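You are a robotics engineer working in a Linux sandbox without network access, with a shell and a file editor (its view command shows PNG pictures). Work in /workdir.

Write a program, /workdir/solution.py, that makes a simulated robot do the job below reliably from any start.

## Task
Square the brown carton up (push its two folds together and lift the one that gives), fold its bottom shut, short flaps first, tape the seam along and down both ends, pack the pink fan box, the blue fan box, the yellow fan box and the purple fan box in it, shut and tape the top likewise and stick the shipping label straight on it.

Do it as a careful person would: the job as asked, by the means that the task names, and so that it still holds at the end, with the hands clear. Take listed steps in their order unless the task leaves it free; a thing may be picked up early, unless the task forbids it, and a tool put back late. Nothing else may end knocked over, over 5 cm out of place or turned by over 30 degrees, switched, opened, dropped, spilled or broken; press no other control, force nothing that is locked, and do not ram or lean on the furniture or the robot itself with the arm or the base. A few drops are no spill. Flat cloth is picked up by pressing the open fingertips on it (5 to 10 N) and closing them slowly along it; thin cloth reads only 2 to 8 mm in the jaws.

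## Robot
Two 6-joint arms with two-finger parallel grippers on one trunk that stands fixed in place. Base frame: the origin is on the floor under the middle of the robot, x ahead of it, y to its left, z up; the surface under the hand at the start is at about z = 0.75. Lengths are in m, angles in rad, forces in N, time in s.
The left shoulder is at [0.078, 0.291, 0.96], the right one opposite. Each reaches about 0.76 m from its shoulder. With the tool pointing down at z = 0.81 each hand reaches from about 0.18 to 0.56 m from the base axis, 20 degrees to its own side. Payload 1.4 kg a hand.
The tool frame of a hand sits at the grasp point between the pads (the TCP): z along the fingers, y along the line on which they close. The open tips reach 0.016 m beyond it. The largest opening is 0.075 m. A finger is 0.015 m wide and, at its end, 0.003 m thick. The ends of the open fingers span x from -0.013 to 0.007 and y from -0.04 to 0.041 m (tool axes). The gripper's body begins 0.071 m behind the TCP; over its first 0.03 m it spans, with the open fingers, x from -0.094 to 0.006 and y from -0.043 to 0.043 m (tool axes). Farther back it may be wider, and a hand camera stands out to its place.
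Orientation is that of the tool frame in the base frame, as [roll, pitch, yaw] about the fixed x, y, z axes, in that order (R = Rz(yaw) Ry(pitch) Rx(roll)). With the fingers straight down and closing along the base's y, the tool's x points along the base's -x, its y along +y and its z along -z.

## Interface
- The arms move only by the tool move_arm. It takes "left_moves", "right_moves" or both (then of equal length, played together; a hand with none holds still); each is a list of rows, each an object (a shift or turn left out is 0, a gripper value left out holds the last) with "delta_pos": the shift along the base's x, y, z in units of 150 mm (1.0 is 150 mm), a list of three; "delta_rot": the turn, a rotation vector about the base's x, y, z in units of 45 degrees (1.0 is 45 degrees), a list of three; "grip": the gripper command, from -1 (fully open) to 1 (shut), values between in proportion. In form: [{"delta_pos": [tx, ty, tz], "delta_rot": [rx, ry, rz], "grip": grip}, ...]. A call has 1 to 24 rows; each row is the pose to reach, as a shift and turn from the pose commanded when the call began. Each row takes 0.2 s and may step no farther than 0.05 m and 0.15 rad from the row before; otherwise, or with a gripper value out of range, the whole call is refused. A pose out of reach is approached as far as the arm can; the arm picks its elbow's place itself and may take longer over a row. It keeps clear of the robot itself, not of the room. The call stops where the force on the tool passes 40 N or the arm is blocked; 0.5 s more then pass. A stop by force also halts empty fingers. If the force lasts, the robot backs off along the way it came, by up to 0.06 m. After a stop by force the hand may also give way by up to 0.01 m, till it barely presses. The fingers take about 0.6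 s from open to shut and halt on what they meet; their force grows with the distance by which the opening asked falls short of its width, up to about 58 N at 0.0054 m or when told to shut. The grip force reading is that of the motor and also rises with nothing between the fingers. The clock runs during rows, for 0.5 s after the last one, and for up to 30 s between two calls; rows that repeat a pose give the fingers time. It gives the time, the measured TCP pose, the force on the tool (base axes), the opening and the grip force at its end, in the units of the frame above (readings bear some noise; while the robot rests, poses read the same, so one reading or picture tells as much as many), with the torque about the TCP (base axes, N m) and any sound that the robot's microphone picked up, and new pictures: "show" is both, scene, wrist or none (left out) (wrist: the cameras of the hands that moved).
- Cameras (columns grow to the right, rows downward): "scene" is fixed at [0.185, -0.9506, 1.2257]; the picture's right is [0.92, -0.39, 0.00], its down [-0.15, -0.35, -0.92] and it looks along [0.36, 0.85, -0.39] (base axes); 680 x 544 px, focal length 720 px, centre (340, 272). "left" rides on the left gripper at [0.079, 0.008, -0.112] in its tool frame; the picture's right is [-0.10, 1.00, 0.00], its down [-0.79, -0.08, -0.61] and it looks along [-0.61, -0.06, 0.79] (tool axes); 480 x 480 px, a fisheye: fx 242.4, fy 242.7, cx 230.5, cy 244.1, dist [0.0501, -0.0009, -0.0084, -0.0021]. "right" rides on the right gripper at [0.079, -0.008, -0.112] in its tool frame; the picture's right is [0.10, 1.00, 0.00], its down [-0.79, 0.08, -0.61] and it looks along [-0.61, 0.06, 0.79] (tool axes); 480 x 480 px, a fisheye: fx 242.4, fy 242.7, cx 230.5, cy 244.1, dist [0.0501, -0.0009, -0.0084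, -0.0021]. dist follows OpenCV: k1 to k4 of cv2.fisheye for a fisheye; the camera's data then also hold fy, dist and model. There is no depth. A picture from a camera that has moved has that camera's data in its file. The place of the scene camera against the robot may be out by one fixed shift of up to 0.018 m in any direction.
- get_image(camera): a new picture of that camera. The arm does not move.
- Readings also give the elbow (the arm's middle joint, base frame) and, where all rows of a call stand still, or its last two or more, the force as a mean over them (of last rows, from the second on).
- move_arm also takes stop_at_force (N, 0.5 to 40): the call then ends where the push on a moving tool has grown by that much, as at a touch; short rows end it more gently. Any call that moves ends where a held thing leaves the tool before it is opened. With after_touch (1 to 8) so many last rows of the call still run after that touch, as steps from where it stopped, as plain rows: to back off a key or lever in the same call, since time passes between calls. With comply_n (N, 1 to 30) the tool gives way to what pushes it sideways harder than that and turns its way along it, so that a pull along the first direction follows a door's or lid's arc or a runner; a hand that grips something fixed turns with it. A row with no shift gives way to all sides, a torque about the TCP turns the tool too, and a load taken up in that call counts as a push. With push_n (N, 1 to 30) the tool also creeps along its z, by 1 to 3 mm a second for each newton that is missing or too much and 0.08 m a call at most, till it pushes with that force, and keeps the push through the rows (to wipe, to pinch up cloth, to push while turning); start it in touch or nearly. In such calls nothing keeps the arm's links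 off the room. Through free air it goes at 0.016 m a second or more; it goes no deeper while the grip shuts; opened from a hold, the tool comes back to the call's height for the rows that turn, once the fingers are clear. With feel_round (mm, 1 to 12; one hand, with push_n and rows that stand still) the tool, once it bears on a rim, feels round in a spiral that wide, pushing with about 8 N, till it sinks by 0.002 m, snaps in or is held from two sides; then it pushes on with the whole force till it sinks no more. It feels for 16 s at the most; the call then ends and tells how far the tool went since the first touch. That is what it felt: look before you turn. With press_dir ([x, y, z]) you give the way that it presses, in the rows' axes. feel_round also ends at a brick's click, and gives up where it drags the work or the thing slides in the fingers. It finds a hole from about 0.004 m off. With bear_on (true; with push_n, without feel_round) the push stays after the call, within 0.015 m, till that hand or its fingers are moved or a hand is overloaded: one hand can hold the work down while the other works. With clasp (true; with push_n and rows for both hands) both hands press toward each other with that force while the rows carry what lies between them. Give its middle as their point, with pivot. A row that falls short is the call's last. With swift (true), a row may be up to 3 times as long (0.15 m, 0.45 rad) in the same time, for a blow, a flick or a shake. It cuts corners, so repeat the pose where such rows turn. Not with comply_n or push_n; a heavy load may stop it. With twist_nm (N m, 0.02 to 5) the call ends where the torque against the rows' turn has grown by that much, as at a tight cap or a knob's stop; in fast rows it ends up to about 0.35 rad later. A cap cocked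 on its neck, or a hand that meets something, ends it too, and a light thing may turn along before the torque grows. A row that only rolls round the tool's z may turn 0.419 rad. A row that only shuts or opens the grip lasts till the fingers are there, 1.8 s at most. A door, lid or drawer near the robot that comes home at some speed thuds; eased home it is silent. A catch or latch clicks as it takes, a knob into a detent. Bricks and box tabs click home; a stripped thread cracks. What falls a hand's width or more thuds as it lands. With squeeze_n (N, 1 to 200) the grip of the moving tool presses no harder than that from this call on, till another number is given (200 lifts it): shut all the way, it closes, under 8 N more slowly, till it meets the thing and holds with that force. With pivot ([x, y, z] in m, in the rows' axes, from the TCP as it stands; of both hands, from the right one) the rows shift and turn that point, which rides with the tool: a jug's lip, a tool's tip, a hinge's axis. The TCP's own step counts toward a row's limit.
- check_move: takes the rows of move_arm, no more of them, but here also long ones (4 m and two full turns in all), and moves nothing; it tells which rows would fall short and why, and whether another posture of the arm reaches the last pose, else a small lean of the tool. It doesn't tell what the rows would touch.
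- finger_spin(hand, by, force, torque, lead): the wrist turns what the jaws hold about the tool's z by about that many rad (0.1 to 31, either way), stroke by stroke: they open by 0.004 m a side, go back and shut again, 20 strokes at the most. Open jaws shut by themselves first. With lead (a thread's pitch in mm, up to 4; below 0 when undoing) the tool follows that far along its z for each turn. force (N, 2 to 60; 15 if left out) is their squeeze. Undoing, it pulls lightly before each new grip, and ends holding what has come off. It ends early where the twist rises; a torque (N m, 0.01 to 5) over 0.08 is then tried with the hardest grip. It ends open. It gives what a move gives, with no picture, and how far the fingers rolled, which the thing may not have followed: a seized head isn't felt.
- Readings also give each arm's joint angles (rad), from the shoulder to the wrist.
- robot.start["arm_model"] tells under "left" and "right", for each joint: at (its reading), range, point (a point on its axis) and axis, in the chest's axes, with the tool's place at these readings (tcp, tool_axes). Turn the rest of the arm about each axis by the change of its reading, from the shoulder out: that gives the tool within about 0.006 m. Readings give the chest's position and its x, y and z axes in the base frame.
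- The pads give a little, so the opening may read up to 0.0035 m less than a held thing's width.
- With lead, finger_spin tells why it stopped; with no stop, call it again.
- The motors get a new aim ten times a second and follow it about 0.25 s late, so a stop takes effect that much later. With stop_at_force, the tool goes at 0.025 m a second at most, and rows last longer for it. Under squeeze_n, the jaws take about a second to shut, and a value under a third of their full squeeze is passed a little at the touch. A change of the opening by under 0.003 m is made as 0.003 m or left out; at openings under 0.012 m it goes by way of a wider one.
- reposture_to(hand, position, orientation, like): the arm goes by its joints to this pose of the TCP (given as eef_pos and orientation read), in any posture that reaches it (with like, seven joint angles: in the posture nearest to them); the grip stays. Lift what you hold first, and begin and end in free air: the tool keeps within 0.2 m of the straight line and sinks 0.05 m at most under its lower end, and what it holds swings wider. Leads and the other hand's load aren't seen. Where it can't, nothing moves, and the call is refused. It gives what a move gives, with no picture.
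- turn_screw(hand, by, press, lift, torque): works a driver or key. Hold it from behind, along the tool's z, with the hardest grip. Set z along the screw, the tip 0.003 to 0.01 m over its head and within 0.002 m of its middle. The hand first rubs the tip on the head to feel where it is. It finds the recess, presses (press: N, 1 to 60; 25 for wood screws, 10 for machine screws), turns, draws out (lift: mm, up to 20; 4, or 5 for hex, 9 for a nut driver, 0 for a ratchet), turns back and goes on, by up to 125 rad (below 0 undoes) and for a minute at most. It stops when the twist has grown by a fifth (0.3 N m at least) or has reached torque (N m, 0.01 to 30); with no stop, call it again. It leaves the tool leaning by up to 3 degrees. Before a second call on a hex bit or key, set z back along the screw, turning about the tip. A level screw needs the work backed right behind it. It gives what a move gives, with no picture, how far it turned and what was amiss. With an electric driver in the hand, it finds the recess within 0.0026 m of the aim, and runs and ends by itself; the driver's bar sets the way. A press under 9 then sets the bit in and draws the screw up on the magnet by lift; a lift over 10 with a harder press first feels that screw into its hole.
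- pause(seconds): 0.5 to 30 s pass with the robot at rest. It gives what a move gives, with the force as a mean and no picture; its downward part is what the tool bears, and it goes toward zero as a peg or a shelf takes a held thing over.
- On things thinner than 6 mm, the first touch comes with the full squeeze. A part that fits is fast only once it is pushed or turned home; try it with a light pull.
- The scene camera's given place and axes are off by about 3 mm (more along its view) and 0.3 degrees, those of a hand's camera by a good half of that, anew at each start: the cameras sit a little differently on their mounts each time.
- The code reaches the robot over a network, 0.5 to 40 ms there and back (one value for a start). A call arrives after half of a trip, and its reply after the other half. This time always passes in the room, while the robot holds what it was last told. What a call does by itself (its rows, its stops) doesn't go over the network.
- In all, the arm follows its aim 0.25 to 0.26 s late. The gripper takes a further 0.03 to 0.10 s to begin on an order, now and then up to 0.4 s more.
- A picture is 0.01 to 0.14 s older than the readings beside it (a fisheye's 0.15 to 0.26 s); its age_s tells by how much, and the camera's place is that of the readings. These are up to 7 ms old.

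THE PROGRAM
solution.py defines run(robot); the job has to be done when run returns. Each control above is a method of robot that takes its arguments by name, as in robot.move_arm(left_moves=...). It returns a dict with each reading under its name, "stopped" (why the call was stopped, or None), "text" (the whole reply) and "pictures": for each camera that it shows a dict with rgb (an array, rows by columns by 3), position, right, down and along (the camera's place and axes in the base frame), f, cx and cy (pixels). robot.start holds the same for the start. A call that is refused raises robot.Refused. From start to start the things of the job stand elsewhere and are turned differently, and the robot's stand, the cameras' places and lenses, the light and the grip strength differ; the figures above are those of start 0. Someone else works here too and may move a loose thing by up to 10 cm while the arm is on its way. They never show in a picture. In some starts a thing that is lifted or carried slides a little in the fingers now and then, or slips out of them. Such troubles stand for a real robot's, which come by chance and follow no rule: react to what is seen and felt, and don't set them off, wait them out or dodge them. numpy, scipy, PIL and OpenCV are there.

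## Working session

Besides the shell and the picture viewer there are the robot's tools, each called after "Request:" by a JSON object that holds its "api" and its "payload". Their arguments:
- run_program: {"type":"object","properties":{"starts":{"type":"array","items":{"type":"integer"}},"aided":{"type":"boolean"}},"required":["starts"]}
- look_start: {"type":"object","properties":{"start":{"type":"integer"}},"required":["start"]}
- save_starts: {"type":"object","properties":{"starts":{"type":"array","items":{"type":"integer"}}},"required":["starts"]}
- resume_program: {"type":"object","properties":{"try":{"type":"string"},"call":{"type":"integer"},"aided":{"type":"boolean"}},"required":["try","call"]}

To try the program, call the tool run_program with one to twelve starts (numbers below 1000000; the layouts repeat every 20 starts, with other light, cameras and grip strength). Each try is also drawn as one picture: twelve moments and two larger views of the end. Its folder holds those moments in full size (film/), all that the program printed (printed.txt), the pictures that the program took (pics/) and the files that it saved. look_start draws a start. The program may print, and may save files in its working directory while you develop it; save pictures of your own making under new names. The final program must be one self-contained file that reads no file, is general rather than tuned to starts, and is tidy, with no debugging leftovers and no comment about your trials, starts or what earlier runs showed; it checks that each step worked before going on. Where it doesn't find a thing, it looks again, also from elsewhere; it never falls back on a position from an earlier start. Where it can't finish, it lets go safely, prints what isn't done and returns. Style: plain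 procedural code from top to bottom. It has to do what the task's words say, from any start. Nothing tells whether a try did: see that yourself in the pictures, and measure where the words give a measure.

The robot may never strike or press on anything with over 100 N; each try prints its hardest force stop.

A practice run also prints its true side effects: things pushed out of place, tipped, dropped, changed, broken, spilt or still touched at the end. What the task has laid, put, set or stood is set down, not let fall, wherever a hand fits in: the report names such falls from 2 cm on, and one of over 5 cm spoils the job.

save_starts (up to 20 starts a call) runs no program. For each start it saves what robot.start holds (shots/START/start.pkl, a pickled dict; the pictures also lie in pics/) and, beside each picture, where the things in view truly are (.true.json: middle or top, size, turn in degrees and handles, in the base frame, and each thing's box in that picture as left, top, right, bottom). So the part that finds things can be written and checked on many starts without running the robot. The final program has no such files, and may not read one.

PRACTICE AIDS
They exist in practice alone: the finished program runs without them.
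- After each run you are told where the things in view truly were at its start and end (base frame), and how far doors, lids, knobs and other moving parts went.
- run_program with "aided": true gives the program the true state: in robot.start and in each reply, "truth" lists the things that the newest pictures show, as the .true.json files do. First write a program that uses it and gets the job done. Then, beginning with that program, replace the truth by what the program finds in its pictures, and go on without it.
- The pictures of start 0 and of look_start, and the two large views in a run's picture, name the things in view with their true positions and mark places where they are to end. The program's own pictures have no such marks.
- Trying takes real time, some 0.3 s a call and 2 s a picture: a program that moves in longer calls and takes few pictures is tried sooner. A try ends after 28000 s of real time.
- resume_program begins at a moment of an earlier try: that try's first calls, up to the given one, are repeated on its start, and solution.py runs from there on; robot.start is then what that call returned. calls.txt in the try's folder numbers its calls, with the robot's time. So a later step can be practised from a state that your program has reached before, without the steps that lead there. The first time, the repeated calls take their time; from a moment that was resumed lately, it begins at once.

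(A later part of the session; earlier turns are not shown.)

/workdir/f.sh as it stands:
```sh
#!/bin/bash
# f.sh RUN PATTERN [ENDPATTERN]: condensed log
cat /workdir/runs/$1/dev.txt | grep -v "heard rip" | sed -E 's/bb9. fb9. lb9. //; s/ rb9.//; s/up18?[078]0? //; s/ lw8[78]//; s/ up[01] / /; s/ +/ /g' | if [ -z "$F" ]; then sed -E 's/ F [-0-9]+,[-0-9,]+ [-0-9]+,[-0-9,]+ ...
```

```bash
cd /workdir; F=1 ./f.sh 060_start3 "free" ; F=1 ./f.sh 060_start8 "free"; grep -h "fold right\|fold left" runs/060_start3/dev.txt; ls runs/060_start3 runs/060_start3/film | head -80 | tr '\n' ' '
```

```text
#243 free d0,-0,-5 d0,3,0 C 393,-80,886 y43/0 old F -0,-0,0 -0,2,-4
#251 down gun 240,-500,30 2,1,4 -0,1,1
#254 == 10 flip t=531
#262 seen 389,-79,887 y42 s87 90,90,90,90 0.85 C 393,-80,886 y43/0 F -1,2,-1 -0,-0,0
#262 turn 50 (0, 0)
#262 clasp 14 ((-60, -40, 0), '0,0,20') ((210, 34, 0), '0,0,20') 0.002
#269 [1] 0.5 5 3,1,1 -2,-1,-2 C 393,-81,886 y42/0 F 5,3,-1 -1,-2,0
#270 [1] 7.0 3 1,-0,3 -2,-0,-2 C 393,-81,888 y42/0 up179 F 5,6,1 -6,-5,-1
#271 [2] 7.0 3 -2,-0,-5 -4,-2,-10 C 391,-82,948 y43/0 up179 F 4,5,-2 -5,-5,-2
#272 [3, 4, 5, 6] 7.0 2 2,0,-8 -1,0,0 C 388,-79,948 y-18/89 up90 F 7,6,-1 -6,-7,1
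#273 [7] 7.0 2 2,1,0 -1,1,5 C 389,-78,877 y0/90 up90 F 5,6,-2 -7,-6,1
#282 seen 381,-81,877 y52 s88 90,90,90,90 0.96 C 386,-80,874 y-216/88 up90 old F 1,-0,-1 -1,-0,-0
#282 turn 50 (0, 0)
#282 clasp 10 ((-30, -40, -45), '0,35,0') ((300, 34, 0), '0,35,0') 0.002
#287 [1] 0.5 3 0,1,-3 0,-3,-3 C 386,-81,874 y-207/88 up90 old F -2,0,0 -0,-3,-0
#288 [1] 7.0 2 1,1,-2 0,-2,-3 C 386,-81,874 y-209/88 up90 old F 5,6,-1 -4,-6,0
#289 [2] 7.0 3 0,1,-8 -2,-1,-6 C 386,-80,896 y-216/88 up90 old F 7,6,-1 -5,-6,-2
#290 [3, 4, 5, 6] 7.0 2 1,3,-2 0,2,-0 C 436,-115,840 y-129/55 up56 old F 4,6,-1 -4,-4,0
#291 [7] 7.0 1 0,2,-1 0,1,2 C 436,-115,778 y-129/23 up23 old F 3,7,1 -4,-6,2
#300 seen 387,-75,803 y-130 s88 90,90,90,90 0.97 C 390,-76,802 y-130/0 F 1,-0,1 0,0,-0
#303 top 152 -0,-1,0
#304 turn 43.0 (0, 0)
#304 clasp 23 ((-60, -55, 45), '0,-35,0') ((135, 34, 0), '0,-35,0') 0.002
#311 [1] 0.5 3 2,1,-5 0,-1,4 C 390,-76,802 y-129/0 old F 1,1,0 -0,-1,0
#312 [1] 7.0 3 2,1,-4 1,-1,3 C 390,-76,802 y-129/0 old F 4,7,-0 -6,-6,2
#313 [2] 7.0 3 -3,5,-18 4,-3,1 C 391,-74,824 y-128/10 up11 old F 5,7,-2 -4,-7,0
#314 [3, 4, 5, 6] 7.0 3 1,5,-11 5,-2,2 C 388,-82,826 y-132/11 up11 old F 6,6,-2 -4,-6,-0
#315 [7] 7.0 3 5,3,-2 5,-2,6 C 388,-84,802 y-132/0 old F 6,6,-1 -5,-6,2
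#324 seen 393,-80,803 y44 s92 0,0,0,0 0.96 C 397,-81,802 y-136/0 old F -1,1,-1 0,0,-1
#324 == 11 splay_near_flap t=684
#324 fold left (0.02, -45) 94
#325 fold right (-0.02, (0, 0), (0, 0), 120) 17
#332 0 100 d1,-1,-1 d6,1,-4 C 397,-82,802 y-136/0 old F -1,1,8 2,2,-0
#333 0 97 d1,-1,-1 d1,1,-6 C 397,-82,802 y-136/0 old bb90 fb90 ft-22 lb90 F -4,-7,5 6,8,0
#335 1 118 d1,-1,-1 d6,1,-5 C 397,-82,802 y-136/0 old bb90 fb90 ft-35 lb90 F -4,-4,7 6,5,1
#336 0 119 d1,-2,-0 d8,1,-5 C 397,-82,802 y-136/0 old bb90 fb90 ft-54 lb90 F -2,-3,8 5,5,3
#337 0 112 d1,-2,1 d7,1,-6 C 397,-82,802 y-136/0 old bb90 fb90 ft-72 lb90 F -0,-1,8 2,2,5
#338 0 108 d-1,-1,-1 d8,1,-2 C 397,-82,802 y-136/0 old bb90 fb90 ft-88 lb90 F -1,1,6 0,0,5
#339 0 102 d-0,-3,1 d8,1,0 C 397,-82,802 y-136/0 old bb90 fb90 ft-108 lb90 F 2,-0,6 -1,-1,7
#340 out d-1,-1,-1 d-1,3,-1 C 397,-82,802 y-136/0 old bb90 fb90 ft-55 lb90 F -1,1,5 -2,-2,-0
#351 seen 394,-79,803 y44 s92 4,0,-57,0 0.96 C 396,-82,802 y-136/0 bb90 fb90 ft-55 lb90 F -1,-0,-0 1,-0,1
#351 == 12 pack_boxes t=732
#357 again pink 1 0.66 2,-1,-1
#361 pick pink 0,-0,0 1,-0,1 9
#366 down pink 245,150,270 1,-2,3 0,1,2
#376 again pink 1 0.80 2,-2,-360
#379 pick pink -0,-1,-0 -0,-0,1 21
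#390 in d-2,-3,-1 d0,0,1 C 396,-82,802 y-136/0 old bb90 fb90 ft-55 lb90 F 1,0,-1 0,-0,-1
#393 up 0,-54,-25 d-2,-3,-1 d-1,-2,-5 C 396,-82,802 y-136/0 old bb90 fb90 ft-55 lb90 F 1,-0,-0 0,0,-0
#398 again blue 1 0.63 2,-2,0
#403 pick blue 1,0,-1 -0,-1,-0 14
#410 down blue 245,150,270 1,-1,3 -1,1,-1
#418 again blue 1 0.75 -1,4,-360
#423 pick blue 3,5,3 2,2,-0 21
#436 in d-1,-2,2 d2,4,6 C 396,-82,802 y-136/0 old bb90 fb90 ft-55 lb90 F 0,1,0 0,1,0
#439 up 1,-80,-25 -5,-20,-26 d-1,-2,2 d2,1,-4 C 398,-83,802 y-136/0 old bb90 fb90 ft-55 lb90 F 0,-0,-0 0,0,-0
#445 again yellow 1 0.61 2,-0,-0
#447 pick yellow 1,-0,-0 -0,-0,2 33
#455 down yellow 270,125,240 0,-1,4 -1,-0,0
#466 again yellow 1 0.74 0,2,0
#471 pick yellow 1,-1,-0 -1,-1,0 37
#484 in d-3,-2,3 d0,10,7 C 398,-84,802 y-136/0 old bb90 fb90 ft-55 lb90 F -0,-0,-0 -2,0,1
#487 up 2,-82,-25 -4,-23,-26 -4,31,-25 d-3,-2,3 d2,1,-4 C 399,-84,802 y-136/0 old bb90 fb90 ft-55 lb90 F 0,0,0 -0,-1,-0
#496 again purple 1 0.62 2,-3,-0
#499 pick purple 1,0,0 0,0,1 33
#507 down purple 270,125,240 -1,-1,4 1,1,1
#516 again purple 1 0.76 -0,-0,-0
#521 pick purple 0,0,-0 -0,0,-1 37
#532 in d-3,-2,2 d3,-1,6 C 401,-85,802 y-136/0 old bb90 fb90 ft-55 lb90 F 0,0,0 2,0,-1
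#535 up 1,-80,-25 -4,-27,-26 -5,26,-26 -3,-35,15 d-3,-2,2 d1,-1,1 C 401,-85,802 y-136/0 old bb90 fb90 ft-55 lb90 F -1,0,-0 -0,-1,-0
#535 == 13 shut_top t=1068
#543 seen 399,-84,803 y44 s92 3,0,-57,0 0.83 C 401,-85,802 y-136/0 bb90 fb90 ft-55 lb90 F -0,0,-1 0,-1,-0
#543 prop (15, 12, 150) 29
#543 fold left (0.042, (28, 16), (-8, 0), -115) 29
#544 fold right (-0.042, (10, 5), (25, 10), 90) 33
#548 0 100,100 d-0,1,-2 d0,-2,-2 C 401,-85,802 y-136/0 bb90 fb90 ft-55 lb90 F -1,1,-2 2,-0,0
#549 0 99,101 d-1,0,-3 d-0,-1,-3 C 401,-85,802 y-136/0 bb90 fb90 ft-55 lb90 lt17 rt16 F -3,3,1 5,-4,2
#550 0 104,110 d-1,4,-2 d0,-6,-2 C 401,-85,802 y-136/0 bb90 fb90 ft-55 lb90 lt28 rt29 F -4,3,3 3,-3,3
#551 0 105,114 d-0,1,0 d-2,-2,-0 C 401,-85,802 y-136/0 bb90 fb90 ft-55 lb90 lt44 rt45 F -2,3,4 0,-2,2
#552 0 107,109 d-1,-4,3 d-2,3,-0 C 401,-85,802 y-136/0 bb90 fb90 ft-55 lb90 lt62 rt60 F -0,0,5 -2,-1,5
#553 0 114,99 d-3,-8,4 d1,6,-3 C 401,-85,802 y-136/0 bb90 fb90 ft-55 lb90 lt80 rt74 F 0,-2,4 1,1,4
#554 0 123,94 d-1,-10,3 d-3,7,-2 C 401,-85,802 y-136/0 bb90 fb90 ft-55 lb90 lt92 rt90 F 1,-2,4 -2,1,4
#555 prop d-2,-9,1 d-8,10,-4 C 401,-85,802 y-136/0 bb90 fb90 ft-55 lb90 lt97 rt91 F 1,-2,3 -1,2,15
#556 0 107 d-3,-9,-1 d-10,11,-5 C 401,-85,802 y-136/0 bb90 fb90 ft-55 lb90 lt97 rt112 F 2,-4,4 -6,3,16
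#557 0 91 d-4,3,-6 d-9,10,-4 C 401,-85,802 y-136/0 bb90 fb90 ft-55 lb90 lt97 rt146 F 2,-6,0 -5,4,16
#559 1 115 d-1,-4,1 d-9,10,-4 C 401,-85,802 y-136/0 bb90 fb90 ft-55 lb90 lt97 rt150 F 3,-2,3 -4,5,18
#561 out d-2,-3,-1 d-8,10,-4 C 401,-85,802 y-136/0 old bb90 fb90 ft-55 lb90 lt97 rt91 F 1,-0,-0 -1,0,16
#561 fold left (0.02, (25, 8), (-30, -36), -90) 67
#565 0 100 d4,0,-7 d-8,10,-4 C 401,-85,802 y-136/0 old bb90 fb90 ft-55 lb90 lt97 rt91 F 2,-0,0 -1,1,16
#566 0 101 d3,-1,-7 d-8,11,-4 C 401,-85,802 y-136/0 old bb90 bt18 fb90 ft-55 lb90 lt97 rt91 F 7,5,2 -5,-3,16
#567 0 105 d6,-0,-6 d-9,12,-5 C 401,-85,802 y-136/0 bb90 bt30 fb90 ft-55 lb90 lt97 rt91 F 4,4,5 -5,-2,15
#568 0 103 d5,-1,-6 d-8,10,-4 C 401,-85,802 y-136/0 bb90 bt48 fb90 ft-55 lb90 lt97 rt91 F 5,2,6 -3,-1,16
#569 0 94 d6,-0,-8 d-8,12,-4 C 401,-85,802 y-136/0 bb90 bt65 fb90 ft-55 lb90 lt97 rt91 F 3,2,5 -2,-1,15
#570 0 84 d9,1,-6 d-9,12,-5 C 401,-85,802 y-136/0 bb90 bt79 fb90 ft-55 lb90 lt97 rt91 F 2,2,5 -4,-1,15
#571 0 88 d10,-1,2 d-7,10,-4 C 401,-85,802 y-136/0 bb90 bt90 fb90 ft-55 lb90 lt98 rt91 F 2,-0,8 -0,1,16
#573 free d8,-2,5 d-0,3,-5 C 401,-85,802 y-136/0 bb90 bt90 fb90 ft-55 lb90 lt90 rt91 F -0,0,19 -0,0,-2
#573 fold right (0.01, (30, 42), (-30, -30), 150) 43
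#579 0 100 d8,-2,5 d-14,1,9 C 401,-85,802 y-136/0 old bb90 bt90 fb90 ft-49 lb90 lt90 rt91 F -0,1,19 -4,-9,6
#580 0 80 d8,-1,2 d24,1,16 C 401,-85,802 y-136/0 old bb90 bt90 fb90 lb90 lt90 rt91 F 5,5,18 -4,-1,-0
#580 FAIL Stuck a flap does not give shut_top:1606 fold:1508
#226 free d-4,14,-23 d3,0,1 C 386,-166,886 y39/0 old bb90 fb89 lb90 rb100 F 1,0,-0 0,-1,-3
#230 down gun 240,-480,30 0,0,3 -2,0,-4
#233 == 10 flip t=489
#242 seen 399,-162,887 y39 s87 90,90,90,90 0.88 C 386,-166,886 y39/0 bb90 fb89 lb90 rb100 F 0,0,-0 1,0,1
#242 turn 70 (0, 0)
#242 clasp 6 ((90, 34, 0), '0,0,0') ((0, -40, -90), '0,0,0') 0.075
#247 [1] 0.5 -3 -5,1,-6 -3,3,1 C 385,-166,886 y39/0 bb90 fb89 lb90 rb100 F -0,2,-0 -1,-0,2
#248 [1] 7.0 -3 -4,-0,-4 -2,1,-0 C 386,-167,887 y39/0 bb90 fb89 lb90 rb100 F 6,4,-1 -6,-4,1
#249 [2] 7.0 -2 -4,-1,-9 -2,1,-4 C 386,-168,951 y39/0 bb90 fb89 lb90 rb100 F 6,4,-2 -5,-4,-3
#250 [3, 4, 5, 6] 7.0 -3 -9,-1,-1 2,-1,-2 C 388,-166,953 y31/89 up91 bb90 fb89 lb90 F -4,9,-1 -2,-6,0
#251 [7] 7.0 -3 -8,-1,3 2,-1,0 C 387,-166,878 y45/89 up91 bb90 fb89 lb90 F 1,6,1 -3,-6,0
#260 seen 402,-160,875 y69 s89 90,90,90,90 0.94 C 387,-166,874 y-204/88 up90 old bb90 fb89 lb90 F 0,-1,-1 0,0,0
#260 turn 60 (0, 0)
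#260 clasp 5 ((180, -27, 0), '-0,-35,-20') ((0, -40, -90), '-0,-35,-20') 0.075
#264 [1] 0.5 -2 -5,-0,-0 -1,1,-2 C 387,-166,874 y-204/88 up90 old bb90 fb89 lb90 F 0,-0,1 0,-1,-1
#265 [1] 7.0 -3 -6,0,0 1,2,2 C 387,-166,874 y-207/88 up90 old bb90 fb89 lb90 F 2,7,1 -2,-6,2
#266 [2] 7.0 -3 -5,0,-7 -1,2,-2 C 388,-163,920 y-90/89 up89 bb90 fb89 lb90 F 3,6,-1 -3,-7,-1
#267 [3, 4, 5, 6] 7.0 -3 -9,-1,-2 2,-4,-5 C 334,-134,984 y-117/43 up44 old bb90 fb89 lb90 F -2,8,-0 -2,-6,-2
#268 [7] 7.0 -3 -5,-3,3 4,-4,-1 C 335,-134,923 y-118/63 up63 old bb90 fb89 lb90 F 4,6,0 -3,-7,0
#277 seen 398,-162,803 y-120 s87 90,90,90,90 0.97 C 335,-134,923 y-118/63 up63 old bb90 fb89 lb90 F -0,1,-0 -0,-0,-0
#282 top 151 0,1,0
#283 turn 46.0 (0, 0)
#283 clasp 17 ((105, 34, 0), '0,0,0') ((0, -55, -90), '0,0,0') 0.075
#289 [1] 0.5 -4 -3,-3,1 -1,0,3 C 386,-166,803 y-120/0 old bb90 fb89 lb90 F 0,1,0 -1,-1,-1
#290 [1] 7.0 -2 -3,-2,2 -1,-0,2 C 386,-168,803 y-120/0 bb90 fb89 lb90 F 4,7,1 -6,-7,0
#291 [2] 7.0 -2 -4,-1,-3 -2,-0,-2 C 386,-167,848 y-120/-1 bb90 fb89 lb90 F 4,5,-0 -3,-4,-2
#292 [3, 4, 5, 6] 7.0 -3 -5,-2,-4 2,-4,-0 C 388,-167,850 y-133/-2 up2 bb90 fb89 lb90 F 4,6,-1 -3,-7,-1
#293 [7] 7.0 -3 -2,-2,2 3,-3,5 C 390,-166,803 y-133/0 bb90 fb89 lb90 F 4,7,4 -4,-6,3
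#304 seen 402,-161,803 y46 s92 0,0,0,0 0.97 C 391,-166,803 y-133/0 bb90 fb89 lb90 F -1,0,0 0,-1,-0
#304 turn 39.0 (0, 0)
#304 clasp 13 ((165, 27, 0), '35,0,20') ((60, -55, 45), '35,0,20') 0.075
#311 [1] 0.5 2 -2,1,0 -2,-1,-4 C 389,-165,803 y-134/0 bb90 fb89 lb90 F -1,1,0 -2,0,1
#312 [1] 7.0 3 0,4,-1 -1,-2,-2 C 388,-164,804 y-135/0 bb90 fb89 lb90 F -5,6,-1 4,-4,-0
#313 [2] 7.0 2 -2,6,-7 -3,1,-9 C 387,-160,846 y-136/0 bb90 fb89 lb90 F -5,5,-2 4,-4,-1
#314 [3, 4, 5, 6] 7.0 3 0,6,-8 -3,-0,-7 C 386,-160,846 y-142/0 bb90 fb89 lb90 F -4,5,-1 6,-8,-1
#315 [7] 7.0 1 2,3,2 -1,-1,0 C 388,-162,803 y-142/0 bb90 fb89 lb90 F -5,8,3 3,-4,2
#324 seen 401,-158,803 y37 s92 0,0,0,0 0.96 C 390,-162,803 y-142/0 bb90 fb89 lb90 F -1,-0,-0 0,-0,-0
#324 == 11 splay_near_flap t=688
#324 fold left (0.02, -45) 89
#325 fold right (-0.02, (0, 0), (0, 0), 120) 21
#331 0 100 d4,-2,0 d7,-0,-3 C 390,-162,803 y-143/0 old bb90 fb89 lb90 F 2,-1,8 2,1,1
#332 0 90 d2,-3,-0 d-2,1,-8 C 390,-162,803 y-143/0 old bb90 fb89 ft-27 lb90 F -4,-6,5 7,5,1
#334 1 113 d0,-1,-0 d9,1,-5 C 390,-162,803 y-142/0 old bb90 fb89 ft-33 lb90 F -4,-3,6 6,4,3
#335 0 114 d-0,-2,1 d9,0,-6 C 390,-162,803 y-142/0 old bb90 fb89 ft-52 lb90 F -2,-4,7 6,4,4
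#336 0 110 d-0,-1,0 d9,1,-5 C 390,-162,803 y-142/0 old bb90 fb89 ft-70 lb90 F -1,-2,5 2,4,5
#337 0 103 d-1,-3,2 d11,0,-3 C 390,-162,803 y-142/0 old bb90 fb89 ft-87 lb90 F 3,-2,7 1,1,5
#338 0 94 d-0,-0,-0 d10,-0,-0 C 390,-162,803 y-142/0 old bb90 fb89 ft-107 lb90 F 1,2,4 0,-0,6
#339 out d-1,-0,-2 d-1,1,-1 C 389,-162,803 y-142/0 old bb89 fb89 ft-55 lb90 F -0,-1,5 -2,-1,-0
#350 seen 401,-156,803 y38 s92 1,0,-59,0 0.98 C 388,-162,803 y-142/0 bb89 fb89 ft-55 lb90 F -0,0,0 0,-0,-1
#350 == 12 pack_boxes t=733
#355 again pink 1 0.65 3,2,1
#358 pick pink 1,-1,1 0,0,0 24
#364 down pink 345,75,60 2,-1,6 -0,-0,-1
#373 again pink 1 0.64 1,1,0
#378 pick pink 2,3,3 -1,-2,-0 28
#388 in d-0,-0,4 d-1,1,6 C 388,-162,803 y-142/0 old bb89 fb89 ft-55 lb90 F 0,0,-0 -1,1,2
#391 up -9,-53,-25 d-0,-0,4 d0,-3,-5 C 388,-162,803 y-142/0 old bb89 fb89 ft-55 lb90 F 0,-1,0 0,-1,-0
#396 again blue 1 0.77 4,0,0
#401 pick blue -2,1,-1 1,0,0 24
#406 down blue 345,75,60 -1,1,3 -0,0,0
#415 again blue 1 0.77 -1,3,1
#420 pick blue 2,1,-1 3,2,-0 28
#431 in d-2,1,2 d-1,3,6 C 388,-162,803 y-142/0 old bb89 fb89 ft-55 lb90 F 1,0,0 -2,1,0
#434 up -7,-84,-25 -4,-23,-26 d-2,1,2 d1,2,-0 C 388,-162,803 y-142/0 bb89 fb89 ft-55 lb90 F -0,0,-0 0,0,-1
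#438 again yellow 1 0.90 0,-2,-0
#443 pick yellow -3,3,-5 -4,2,1 23
#451 down yellow 345,75,240 0,-2,5 -1,0,-0
#461 again yellow 1 0.63 1,3,-180
#464 pick yellow -0,1,-1 -1,-1,0 28
#475 in d-3,-4,5 d-2,11,5 C 388,-162,803 y-142/0 old bb89 fb89 ft-55 lb90 F 1,0,-1 -1,2,2
#478 up -7,-84,-25 -4,-29,-26 -9,29,-26 d-3,-4,5 d0,2,-5 C 388,-162,803 y-142/0 old bb89 fb89 ft-55 lb90 F 0,1,1 -0,0,-1
#487 again purple 1 0.66 2,-1,-1
#490 pick purple -1,0,-1 1,-1,0 24
#497 down purple 345,75,240 -3,2,5 -2,1,-2
#505 again purple 1 0.78 -3,7,-180
#508 pick purple 1,-1,-1 -2,0,0 28
#511 STOP stopped in row 23 (right hand): the held thing left the tool; the commanded pose is now the measured one
#511 heard thud
#513 again purple 1 0.63 11,68,-185
#517 again purple 2 0.65 11,69,-186
#522 again purple 1 0.77 0,-4,-2
#527 pick purple -2,-0,0 -2,0,-1 18
#533 down purple 320,100,0 -2,-1,5 -1,0,4
#542 again purple 1 0.77 -3,2,1
#545 pick purple 1,-0,1 0,-0,0 32
#556 in d-3,-0,3 d-0,-0,2 C 388,-162,803 y-142/0 old bb89 fb89 ft-55 lb90 F -0,-1,-0 -0,0,-0
#559 up -7,-84,-25 -4,-33,-25 -10,19,-27 -5,-42,15 d-3,-0,3 d-1,0,-3 C 388,-162,803 y-142/0 old bb89 fb89 ft-55 lb90 F -0,1,0 -0,-0,0
#559 == 13 shut_top t=1113
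#567 seen 400,-158,803 y38 s92 2,0,-57,0 0.85 C 388,-162,803 y-142/0 bb89 fb89 ft-55 lb90 F -1,0,-0 0,0,-1
#567 prop (25, 12, 150) 29
#567 fold left (0.042, (28, 16), (-8, 0), -115) 31
#568 fold right (-0.042, (10, 5), (25, 0), 90) 32
#574 0 100,100 d2,1,-1 d1,-4,-1 C 388,-162,803 y-142/0 bb89 fb89 ft-55 lb90 F -1,3,-1 3,-1,2
#575 0 98,101 d-0,-0,-1 d0,-1,-3 C 388,-162,803 y-142/0 bb89 fb89 ft-55 lb90 lt18 rt17 F -2,3,0 6,-6,1
#577 1 104,123 d-1,2,-2 d0,-5,-3 C 388,-162,803 y-142/0 bb89 fb89 ft-55 lb90 lt29 rt31 F -3,3,1 3,-3,2
#578 0 105,121 d-0,0,0 d-1,-1,-2 C 388,-162,803 y-142/0 bb89 fb89 ft-55 lb90 lt47 rt46 F -3,4,2 0,-3,2
#579 0 106,112 d-1,-4,2 d1,2,-3 C 388,-162,803 y-142/0 bb89 fb89 ft-55 lb90 lt64 rt61 F -2,1,3 1,-0,2
#580 0 114,101 d-1,-7,5 d0,6,-3 C 388,-162,803 y-142/0 bb89 fb89 ft-55 lb90 lt79 rt74 F -1,-0,4 -4,2,3
#581 0 120,97 d4,-13,1 d1,7,-2 C 388,-162,803 y-142/0 bb89 fb89 ft-55 lb90 lt93 rt94 F 2,-2,4 -0,2,4
#582 prop d2,-12,0 d-7,9,-1 C 388,-162,803 y-142/0 bb89 fb89 ft-55 lb90 lt97 rt94 F 1,-1,3 -2,2,17
#583 0 102 d-1,-10,-4 d-7,9,-1 C 388,-162,803 y-142/0 bb89 fb89 ft-54 lb90 lt98 rt118 F 2,-5,3 -2,4,17
#584 0 80 d1,5,-10 d-8,9,-2 C 388,-162,803 y-142/0 bb90 fb89 ft-54 lb90 lt98 rt152 F 2,-2,2 -5,4,17
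#588 3 167 d3,-9,2 d-8,9,-2 C 388,-162,803 y-142/0 bb90 fb90 ft-54 lb90 lt98 rt150 F 6,-7,3 -5,6,18
#590 out d-1,-4,-1 d-6,8,-2 C 388,-162,803 y-142/0 old bb90 fb90 ft-54 lb90 lt98 rt93 F 1,1,-1 0,1,17
#590 fold left (0.02, (25, 8), (-45, -36), -90) 86
#593 0 100 d-1,-2,-6 d-7,8,-2 C 388,-162,803 y-142/0 old bb90 fb90 ft-54 lb90 lt98 rt93 F -2,1,-0 -1,1,16
#594 0 103 d3,-2,-6 d-7,8,-2 C 388,-162,803 y-142/0 old bb90 bt16 fb90 ft-54 lb90 lt98 rt90 F 8,3,0 -5,-5,18
#595 0 108 d6,-1,-6 d-7,9,-2 C 388,-163,803 y-142/0 bb90 bt30 fb90 ft-54 lb90 lt98 rt90 F 4,6,4 -6,-2,16
#597 1 130 d7,-2,-4 d-6,8,-2 C 388,-163,803 y-142/0 bb90 bt46 fb90 ft-54 lb90 lt98 rt90 F 5,2,3 -3,-2,17
#598 0 122 d4,-1,-6 d-6,9,-2 C 388,-163,803 y-142/0 bb90 bt67 fb90 ft-54 lb90 lt98 rt90 F 6,-0,4 -2,-1,15
#599 0 116 d7,1,-4 d-7,10,-2 C 388,-163,803 y-142/0 bb90 bt79 fb90 ft-54 lb90 lt98 rt90 F 1,2,6 -4,0,16
#600 0 120 d9,1,1 d-6,8,-2 C 388,-163,803 y-142/0 bb90 bt90 fb90 ft-54 lb90 lt98 rt90 F -2,4,8 1,2,16
#602 free d11,-1,5 d2,2,-4 C 389,-162,803 y-142/0 bb90 bt90 fb90 ft-54 lb90 lt90 rt90 F -1,3,19 -1,0,-1
#602 fold right (0.01, (30, 42), (-30, -30), 150) 29
#607 0 100 d8,-2,5 d-13,1,6 C 388,-162,803 y-142/0 old bb90 bt90 fb90 ft-50 lb90 lt90 rt90 F -1,0,18 -4,-6,6
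#608 0 80 d10,-1,5 d22,1,16 C 388,-162,803 y-142/0 old bb90 bt90 fb90 ft-6 lb90 lt90 rt90 F 5,4,18 -2,-0,-1
#608 FAIL Stuck a flap does not give shut_top:1606 fold:1508
#162 fold left (0.042, (28, 16), (8, 8), -115) 25
#163 fold right (-0.042, (10, 5), (25, 0), 115) 8
#188 fold left (0.035, (25, 8), (-45, -36), -90) 87
#189 fold right (0.01, (42, 42), (-30, -30), 150) 30
#324 fold left (0.02, -45) 94
#325 fold right (-0.02, (0, 0), (0, 0), 120) 17
#543 fold left (0.042, (28, 16), (-8, 0), -115) 29
#544 fold right (-0.042, (10, 5), (25, 10), 90) 33
#561 fold left (0.02, (25, 8), (-30, -36), -90) 67
#573 fold right (0.01, (30, 42), (-30, -30), 150) 43
runs/060_start3: c_0.pkl c_1.pkl c_10.pkl c_11.pkl c_12.pkl c_13.pkl c_2.pkl c_3.pkl c_4.pkl c_5.pkl c_6.pkl c_7.pkl c_8.pkl c_9.pkl calls.txt dev.txt film film.png k0047_survey.pkl k0052_purple.pkl k0069_gun.pkl k0110_carton.pkl k0114_gun.pkl k0145_carton.pkl k0162_carton.pkl k0188_carton.pkl k0215_gun.pkl k0223_inhand.pkl k0241_taped.pkl k0262_carton.pkl k0282_carton.pkl k0300_carton.pkl k0324_carton.pkl k0351_carton.pkl k0357_pink.pkl k0376_pink.pkl k0387_inhand.pkl k0393_packed.pkl k0398_blue.pkl k0418_blue.pkl k0431_inhand.pkl k0439_packed.pkl k0445_yellow.pkl k0466_yellow.pkl k0479_inhand.pkl k0487_packed.pkl k0496_purple.pkl k0516_purple.pkl k0527_inhand.pkl k0535_packed.pkl k0543_carton.pkl log.pkl pics printed.txt solution.py  runs/060_start3/film: 00_0s.png 01_39s.png 02_80s.png 03_133s.png 04_188s.png 05_267s.png 06_376s.png 07_525s.png 08_732s.png 09_860s.png 10_1005s.png 11_1152s.png 
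```

View /workdir/runs/060_start3/film.png

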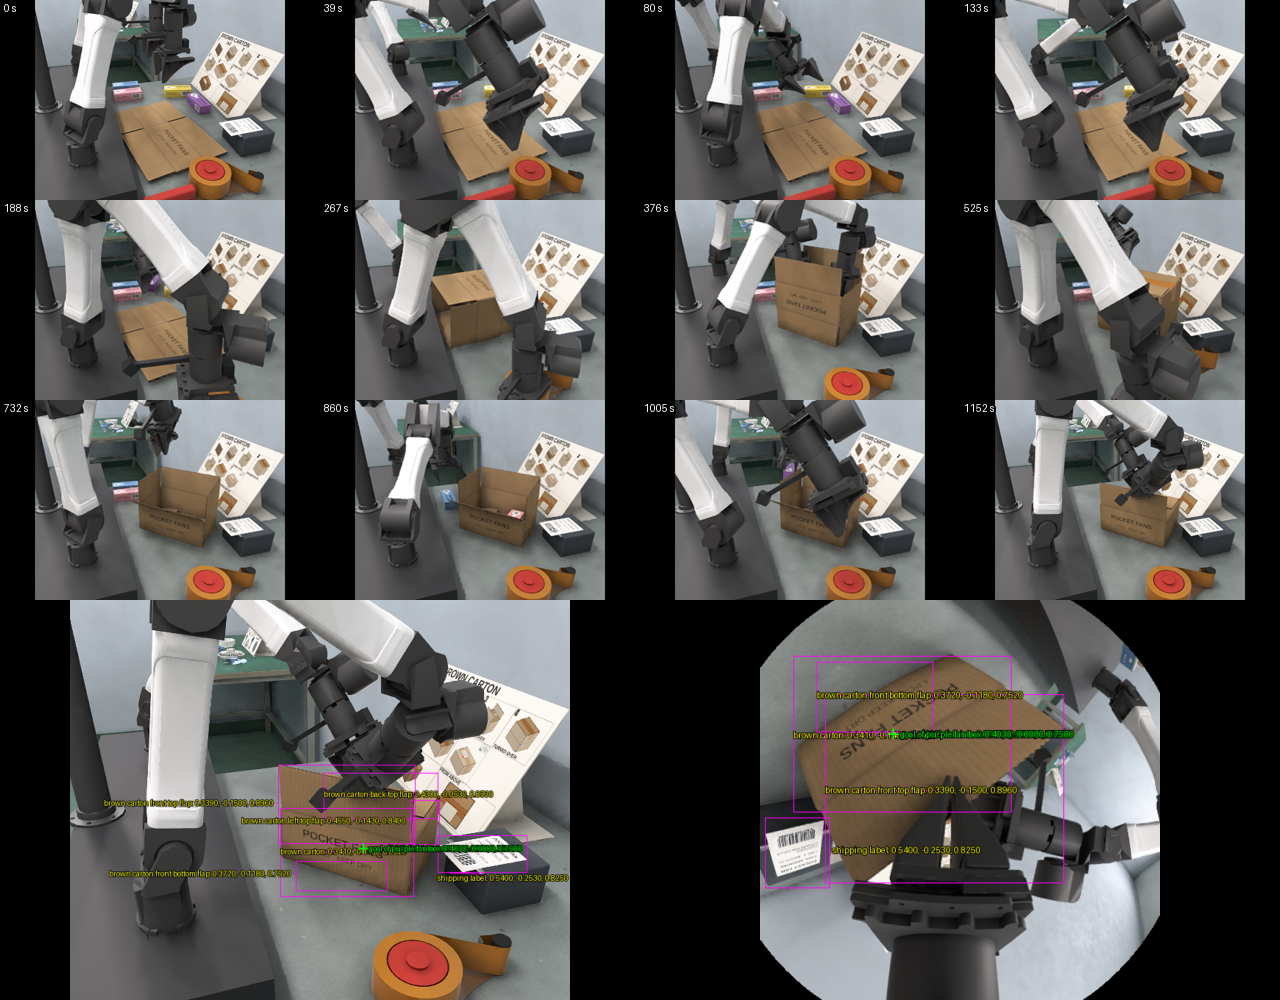

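```bash
cd /workdir; F=1 ./f.sh 060_start5 "== 12" | sed 's/bb.. fb.. //; s/ lb..//' | tail -22; echo; F=1 ./f.sh 060_start18 "== 7"; echo;  F=1 ./f.sh 060_start8 "== 6" "== 7" | head -8; cat parts/p8_tape.py
```

```text
#348 again pink 1 0.67 0,3,1
#353 pick pink -2,-2,-3 -1,-1,-0 20
#366 in d1,-5,7 d-0,3,2 C 408,-161,802 y-140/0 old ft-54 F 0,0,-0 -0,-0,-2
#369 up -3,-52,-25 d1,-5,7 d-1,0,-6 C 408,-161,802 y-140/0 old ft-54 F 1,0,-0 -0,0,-0
#375 again blue 1 0.61 0,-0,0
#380 pick blue 2,-1,-1 -2,0,-1 18
#387 down blue 370,75,30 -1,-1,6 0,0,-1
#396 again blue 1 0.61 -3,5,-0
#401 pick blue -0,-1,-1 -1,-1,0 22
#414 in d-3,1,5 d-2,5,7 C 405,-158,802 y-140/0 old ft-54 F 0,-1,0 -1,0,1
#417 up -1,-87,-25 -6,-26,-26 d-3,1,5 d-1,1,-3 C 406,-158,802 y-140/0 ft-54 F -0,0,0 1,-0,-0
#423 again yellow 1 0.53 -0,-0,3
#425 drag yellow 31 -76,25,0 7,-4,5
#427 again yellow 1 0.54 2,4,0
#430 again yellow 1 0.62 1,3,1
#432 drag yellow 43 -76,25,0 9,-2,4
#434 again yellow 1 0.62 2,3,0
#436 STOP stopped in row 21 (left hand): the arm was blocked (arm near the other arm); the commanded pose is now the measured one
#436 !! right hand o arm can: row 20 (row 20: the arm would meet the other arm; short by 0.009 m and 0.017 rad)
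#437 !! right hand o he arm can: row 9 (row 9: the arm would meet the other arm; short by 0.014 m and 0.07 rad)
#439 !! right hand o e arm can: row 4 (row 4: the arm would meet the other arm; short by 0.025 m and 0.087 rad)
#439 FAIL Stuck failed to move the right arm pack_boxes:1871 pack:1844 shift_box:1796 relocate:1126 fetch:1040 travel:441 attempts:38

#189 == 7 take_gun t=379
#194 again gun 1 0.78 3,-3,-1
#199 pick gun -0,-0,-2 2,-1,-0 27
#203 STOP stopped in row 24 (right hand): the held thing left the tool; the commanded pose is now the measured one
#203 heard thud
#205 again gun 1 0.00 14,46,-7
#207 again gun 2 0.62 131,-212,263
#207 FAIL Stuck there is no room to move the gun take_gun:1670 ready_gun:1665 parking_spot:1652 best_of:495

#162 == 6 fold_long_flaps t=352
#162 fold left (0.02, (25, 8), (-45, -36), -90) 43
#163 fold right (0.03, (42, 42), (-15, -15), 150) 22
#170 0 100 d4,-2,-5 d-2,3,-1 C 388,-164,887 y39/0 lb99 rb100 F 3,-1,1 -1,0,-1
#171 0 93 d-2,1,-5 d2,-1,-1 C 384,-166,886 y40/0 bb14 fb10 lb90 rb100 F 7,4,2 -5,-5,-1
#172 0 99 d5,2,-4 d1,-1,-1 C 384,-166,886 y40/0 bb24 fb10 lb90 rb100 F 4,5,4 -3,-4,-1
#175 2 127 d2,1,-4 d1,-1,-0 C 384,-166,886 y40/0 bb45 fb10 lb90 rb100 F 4,2,5 -3,-5,2
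#176 0 112 d2,2,-8 d0,-1,-0 C 384,-166,886 y40/0 bb64 fb9 lb90 rb100 F 1,4,4 -3,-2,1


# ---------------------------------------------------------------- the tape gun

ROLLER = .0125
GUN_BALLS = np.array([(x, y, z, .013) for x, y in ((0, 0), (-.012, .015), (-.04, 0), (-.07, 0)) for z in (-.016, .016)]
                     + [(*(ROLL_AT + .027 * Rz(angle)[:, 0]), .03) for angle in range(0, 360, 60)]
                     + [(x, .034, 0, .017) for x in (-.22, -.255, -.29)])


def gun_load(lean, turn, tilt=0):
    R = Rx(-tilt) @ Ry(-lean) @ Rz(turn) @ DOWN
    return load_of(((vec(-.187, .034, -.004) if turn else vec(-.205 + lean / 2000, .034, 0)) + R @ TIP, R), GUN_BALLS, 4.3, vec(-.12, .05, 0), .022)


def gun_over(carton, y, z, slope, x=0.):
    """The gun with its roller y along the seam and z over the shut flaps, and its handle rising at a slope."""
    return carton.at + carton.R @ [x, y, HINGE[FAR] + .002 + z], carton.R @ Rz(-90) @ Ry(slope) @ Rx(90)


END = HALF[1] + .002 + ROLLER
TAPE_WAY = ((-END - .02, -.045, 87), (-END, .025, 82), (-.05, ROLLER, 70), (0, ROLLER, 55), (.05, ROLLER, 46),
            (.1, ROLLER, 38), (END, ROLLER, 36), (END, -.045, 36), (END, -.045, 58), (END + .015, -.045, 36))


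def gun_grasps(turn, spots):
    blocks = obstacles('gun')
    options = [grasp_option('right', gun_load(lean, turn), spots, blocks, AROUND_HANDLE)
               for lean in ((20, 14) if turn else (25, 15, 5))]
    if turn or ranked(options):
        return options
    return [grasp_option('right', gun_load(lean, 0, tilt), spots, blocks, AROUND_HANDLE) for lean, tilt in ((25, 14), (-3, 0))]


def parking_spot(gun, places, turns):
    """The best of these places to move the gun to, where the hand can then take it with each of these turns."""
    blocks, spots = obstacles('gun') + reserved(), []
    for place in places:
        spot = gun_lying(*place)
        spot.room, spot.bonus = room_for(spot, blocks), -spot.at[1] / 20
        for turn, where in [(turn, [spot]) for turn in turns] + [(0, [gun, spot])]:
            if spot.room > 0:
                spot.room = min(spot.room, max(choice.room for choice in gun_grasps(turn, where)))
        spots.append(spot)
    return best_of(spots, 'move the gun')


def move_gun(spot):
    relocate('gun', best_of(gun_grasps(0, [things['gun'], spot]), 'grip the gun'))


def ready_gun():
    """Turns the gun on the table till the hand can take it the other way round, as taping needs."""
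    for _ in attempts('turn the gun'):
        gun = things['gun']
        if gap_of(gun.blocks, reserved()) > -.01 and ranked(gun_grasps(180, [gun])):
            return
        move_gun(parking_spot(gun, product(np.arange(.22, .52, .02), np.arange(-.68, -.42, .02), range(30, 91, 10)), [180]))


def take_gun():
    for _ in attempts('take the gun'):
        ready_gun()
        choice = best_of(gun_grasps(180, [things['gun']]), 'grip the gun')
        if fetch('gun', choice, holding(choice.grip, *gun_over(things['carton'], *TAPE_WAY[0]))):
            link.parked = choice.spots[0]
            keep('inhand', snap('right'))  # dev
            return


def roll(*steps, step=.008):
    """Moves the gun through (y, z, slope, push along the seam, push down)."""
    carton = things['carton']
    moved = move(step, right=[(*holding(arms['right'].load, *gun_over(carton, y, z, slope)), carton.R @ [0, along, -down])
                              for y, z, slope, along, down in steps])
    at = carton.R.T @ (load_pose('right')[0] - gun_over(carton, 0, 0, 0)[0])
    lag(I(np.array(steps[-1]) * [1000, 1000, 1, 1, 1]), 'at', I(at, 1000), true_gun())  # dev
    if not moved or behind('right') > .035:
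        raise Stuck('the gun is off its way')
    return at


def holding_options():
    """The left fingertips on the far flap, where they steady the carton and let the gun pass."""
    carton, load = things['carton'], arms['right'].load
    gun = option('right', [holding(load, *gun_over(carton, *place)) for place in TAPE_WAY[2:]], [], load.width, load)
    passing = np.array([commanded_shape('right', *at) for at in gun.poses])
    for along, turn, lean, twist in product(np.arange(-.055, .1, .035), (-115, -123, -131, -140), (52, 60, 68), (0, 30, 60)):
        at = carton.at + carton.R @ [.066, along, HINGE[FAR] + .008], carton.R @ Rz(turn) @ Ry(-lean) @ Rz(twist) @ DOWN
        choice = option('left', [shifted(at, .025 * UP), at, (*at, -13 * UP)], obstacles('carton'))
        if choice.room > 0:
            choice.room = min(choice.room, gap_between(choice.balls[1], gun.balls).min(),
                              gap_between(commanded_shape('left', *choice.poses[2]), passing).min() - APART)
        choice.hold = I(along, 1000), turn, lean, twist  # dev
        yield choice


def tape_seam():
    roll((-END, -.045, 87, 0, 0))
    roll((-END, -.045, 87, 5, 0))
    roll((-END, -.01, 87, 4, 0))
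    roll((-END - .002, -.008, 87, 0, 0), (-END - .002, .025, 82, 0, 0), (-END + .025, .025, 70, 0, 0))
    roll((-END + .025, ROLLER, 70, 0, 0), (-END + .025, ROLLER, 70, 0, 9), (-END + .035, ROLLER, 73, 0, 9))
    hold = best_of(holding_options(), 'steady the carton')
    say('hold', hold.hold, I(hold.room, 1000))  # dev
    move(.015, left=[arms['left'].goal[:2], shifted(arms['left'].goal[:2], things['carton'].R @ [0, .025, .02])])
    lag('off')  # dev
    move(.015, grip={'left': .002}, left=hold.poses[0])
    move(.01, left=hold.poses[1:])
    roll((-.05, ROLLER, 70, 0, 8), (0, ROLLER, 55, 0, 7), (END - .025, ROLLER, 38, 0, 7))
    roll((END - .02, ROLLER, 38, 0, 0), (END + .004, ROLLER, 38, 0, 0), (END + .004, -.03, 36, 0, 0))
    roll((END, -.03, 36, -4, 1))
    roll((END, -.045, 36, -4, 2))
    for slope in (45, 55, 62):
        roll((END + max(0, .024 * sin(slope) - .011 * cos(slope) - ROLLER), -.045, slope, -4, 1))
    roll((END + .004, -.045, 55, 0, 0), (END + .015, -.045, 36, 0, 0))
    keep('taped', snap('right', 'left'))  # dev


def lay_gun_down():
    move(.015, left=[arms['left'].goal[:2], shifted(arms['left'].goal[:2], .03 * UP)])
    move(.015, right=holding(arms['right'].load, *gun_over(things['carton'], END + .015, .03, 45, -.06)))
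    lag('free')  # dev
    travel('right', holding(arms['right'].load, link.parked.at + .07 * UP, link.parked.R), step=.025)
    settle('right')
    if still_holds('gun', 'right'):
        set_down('gun', 'right', link.parked)
```

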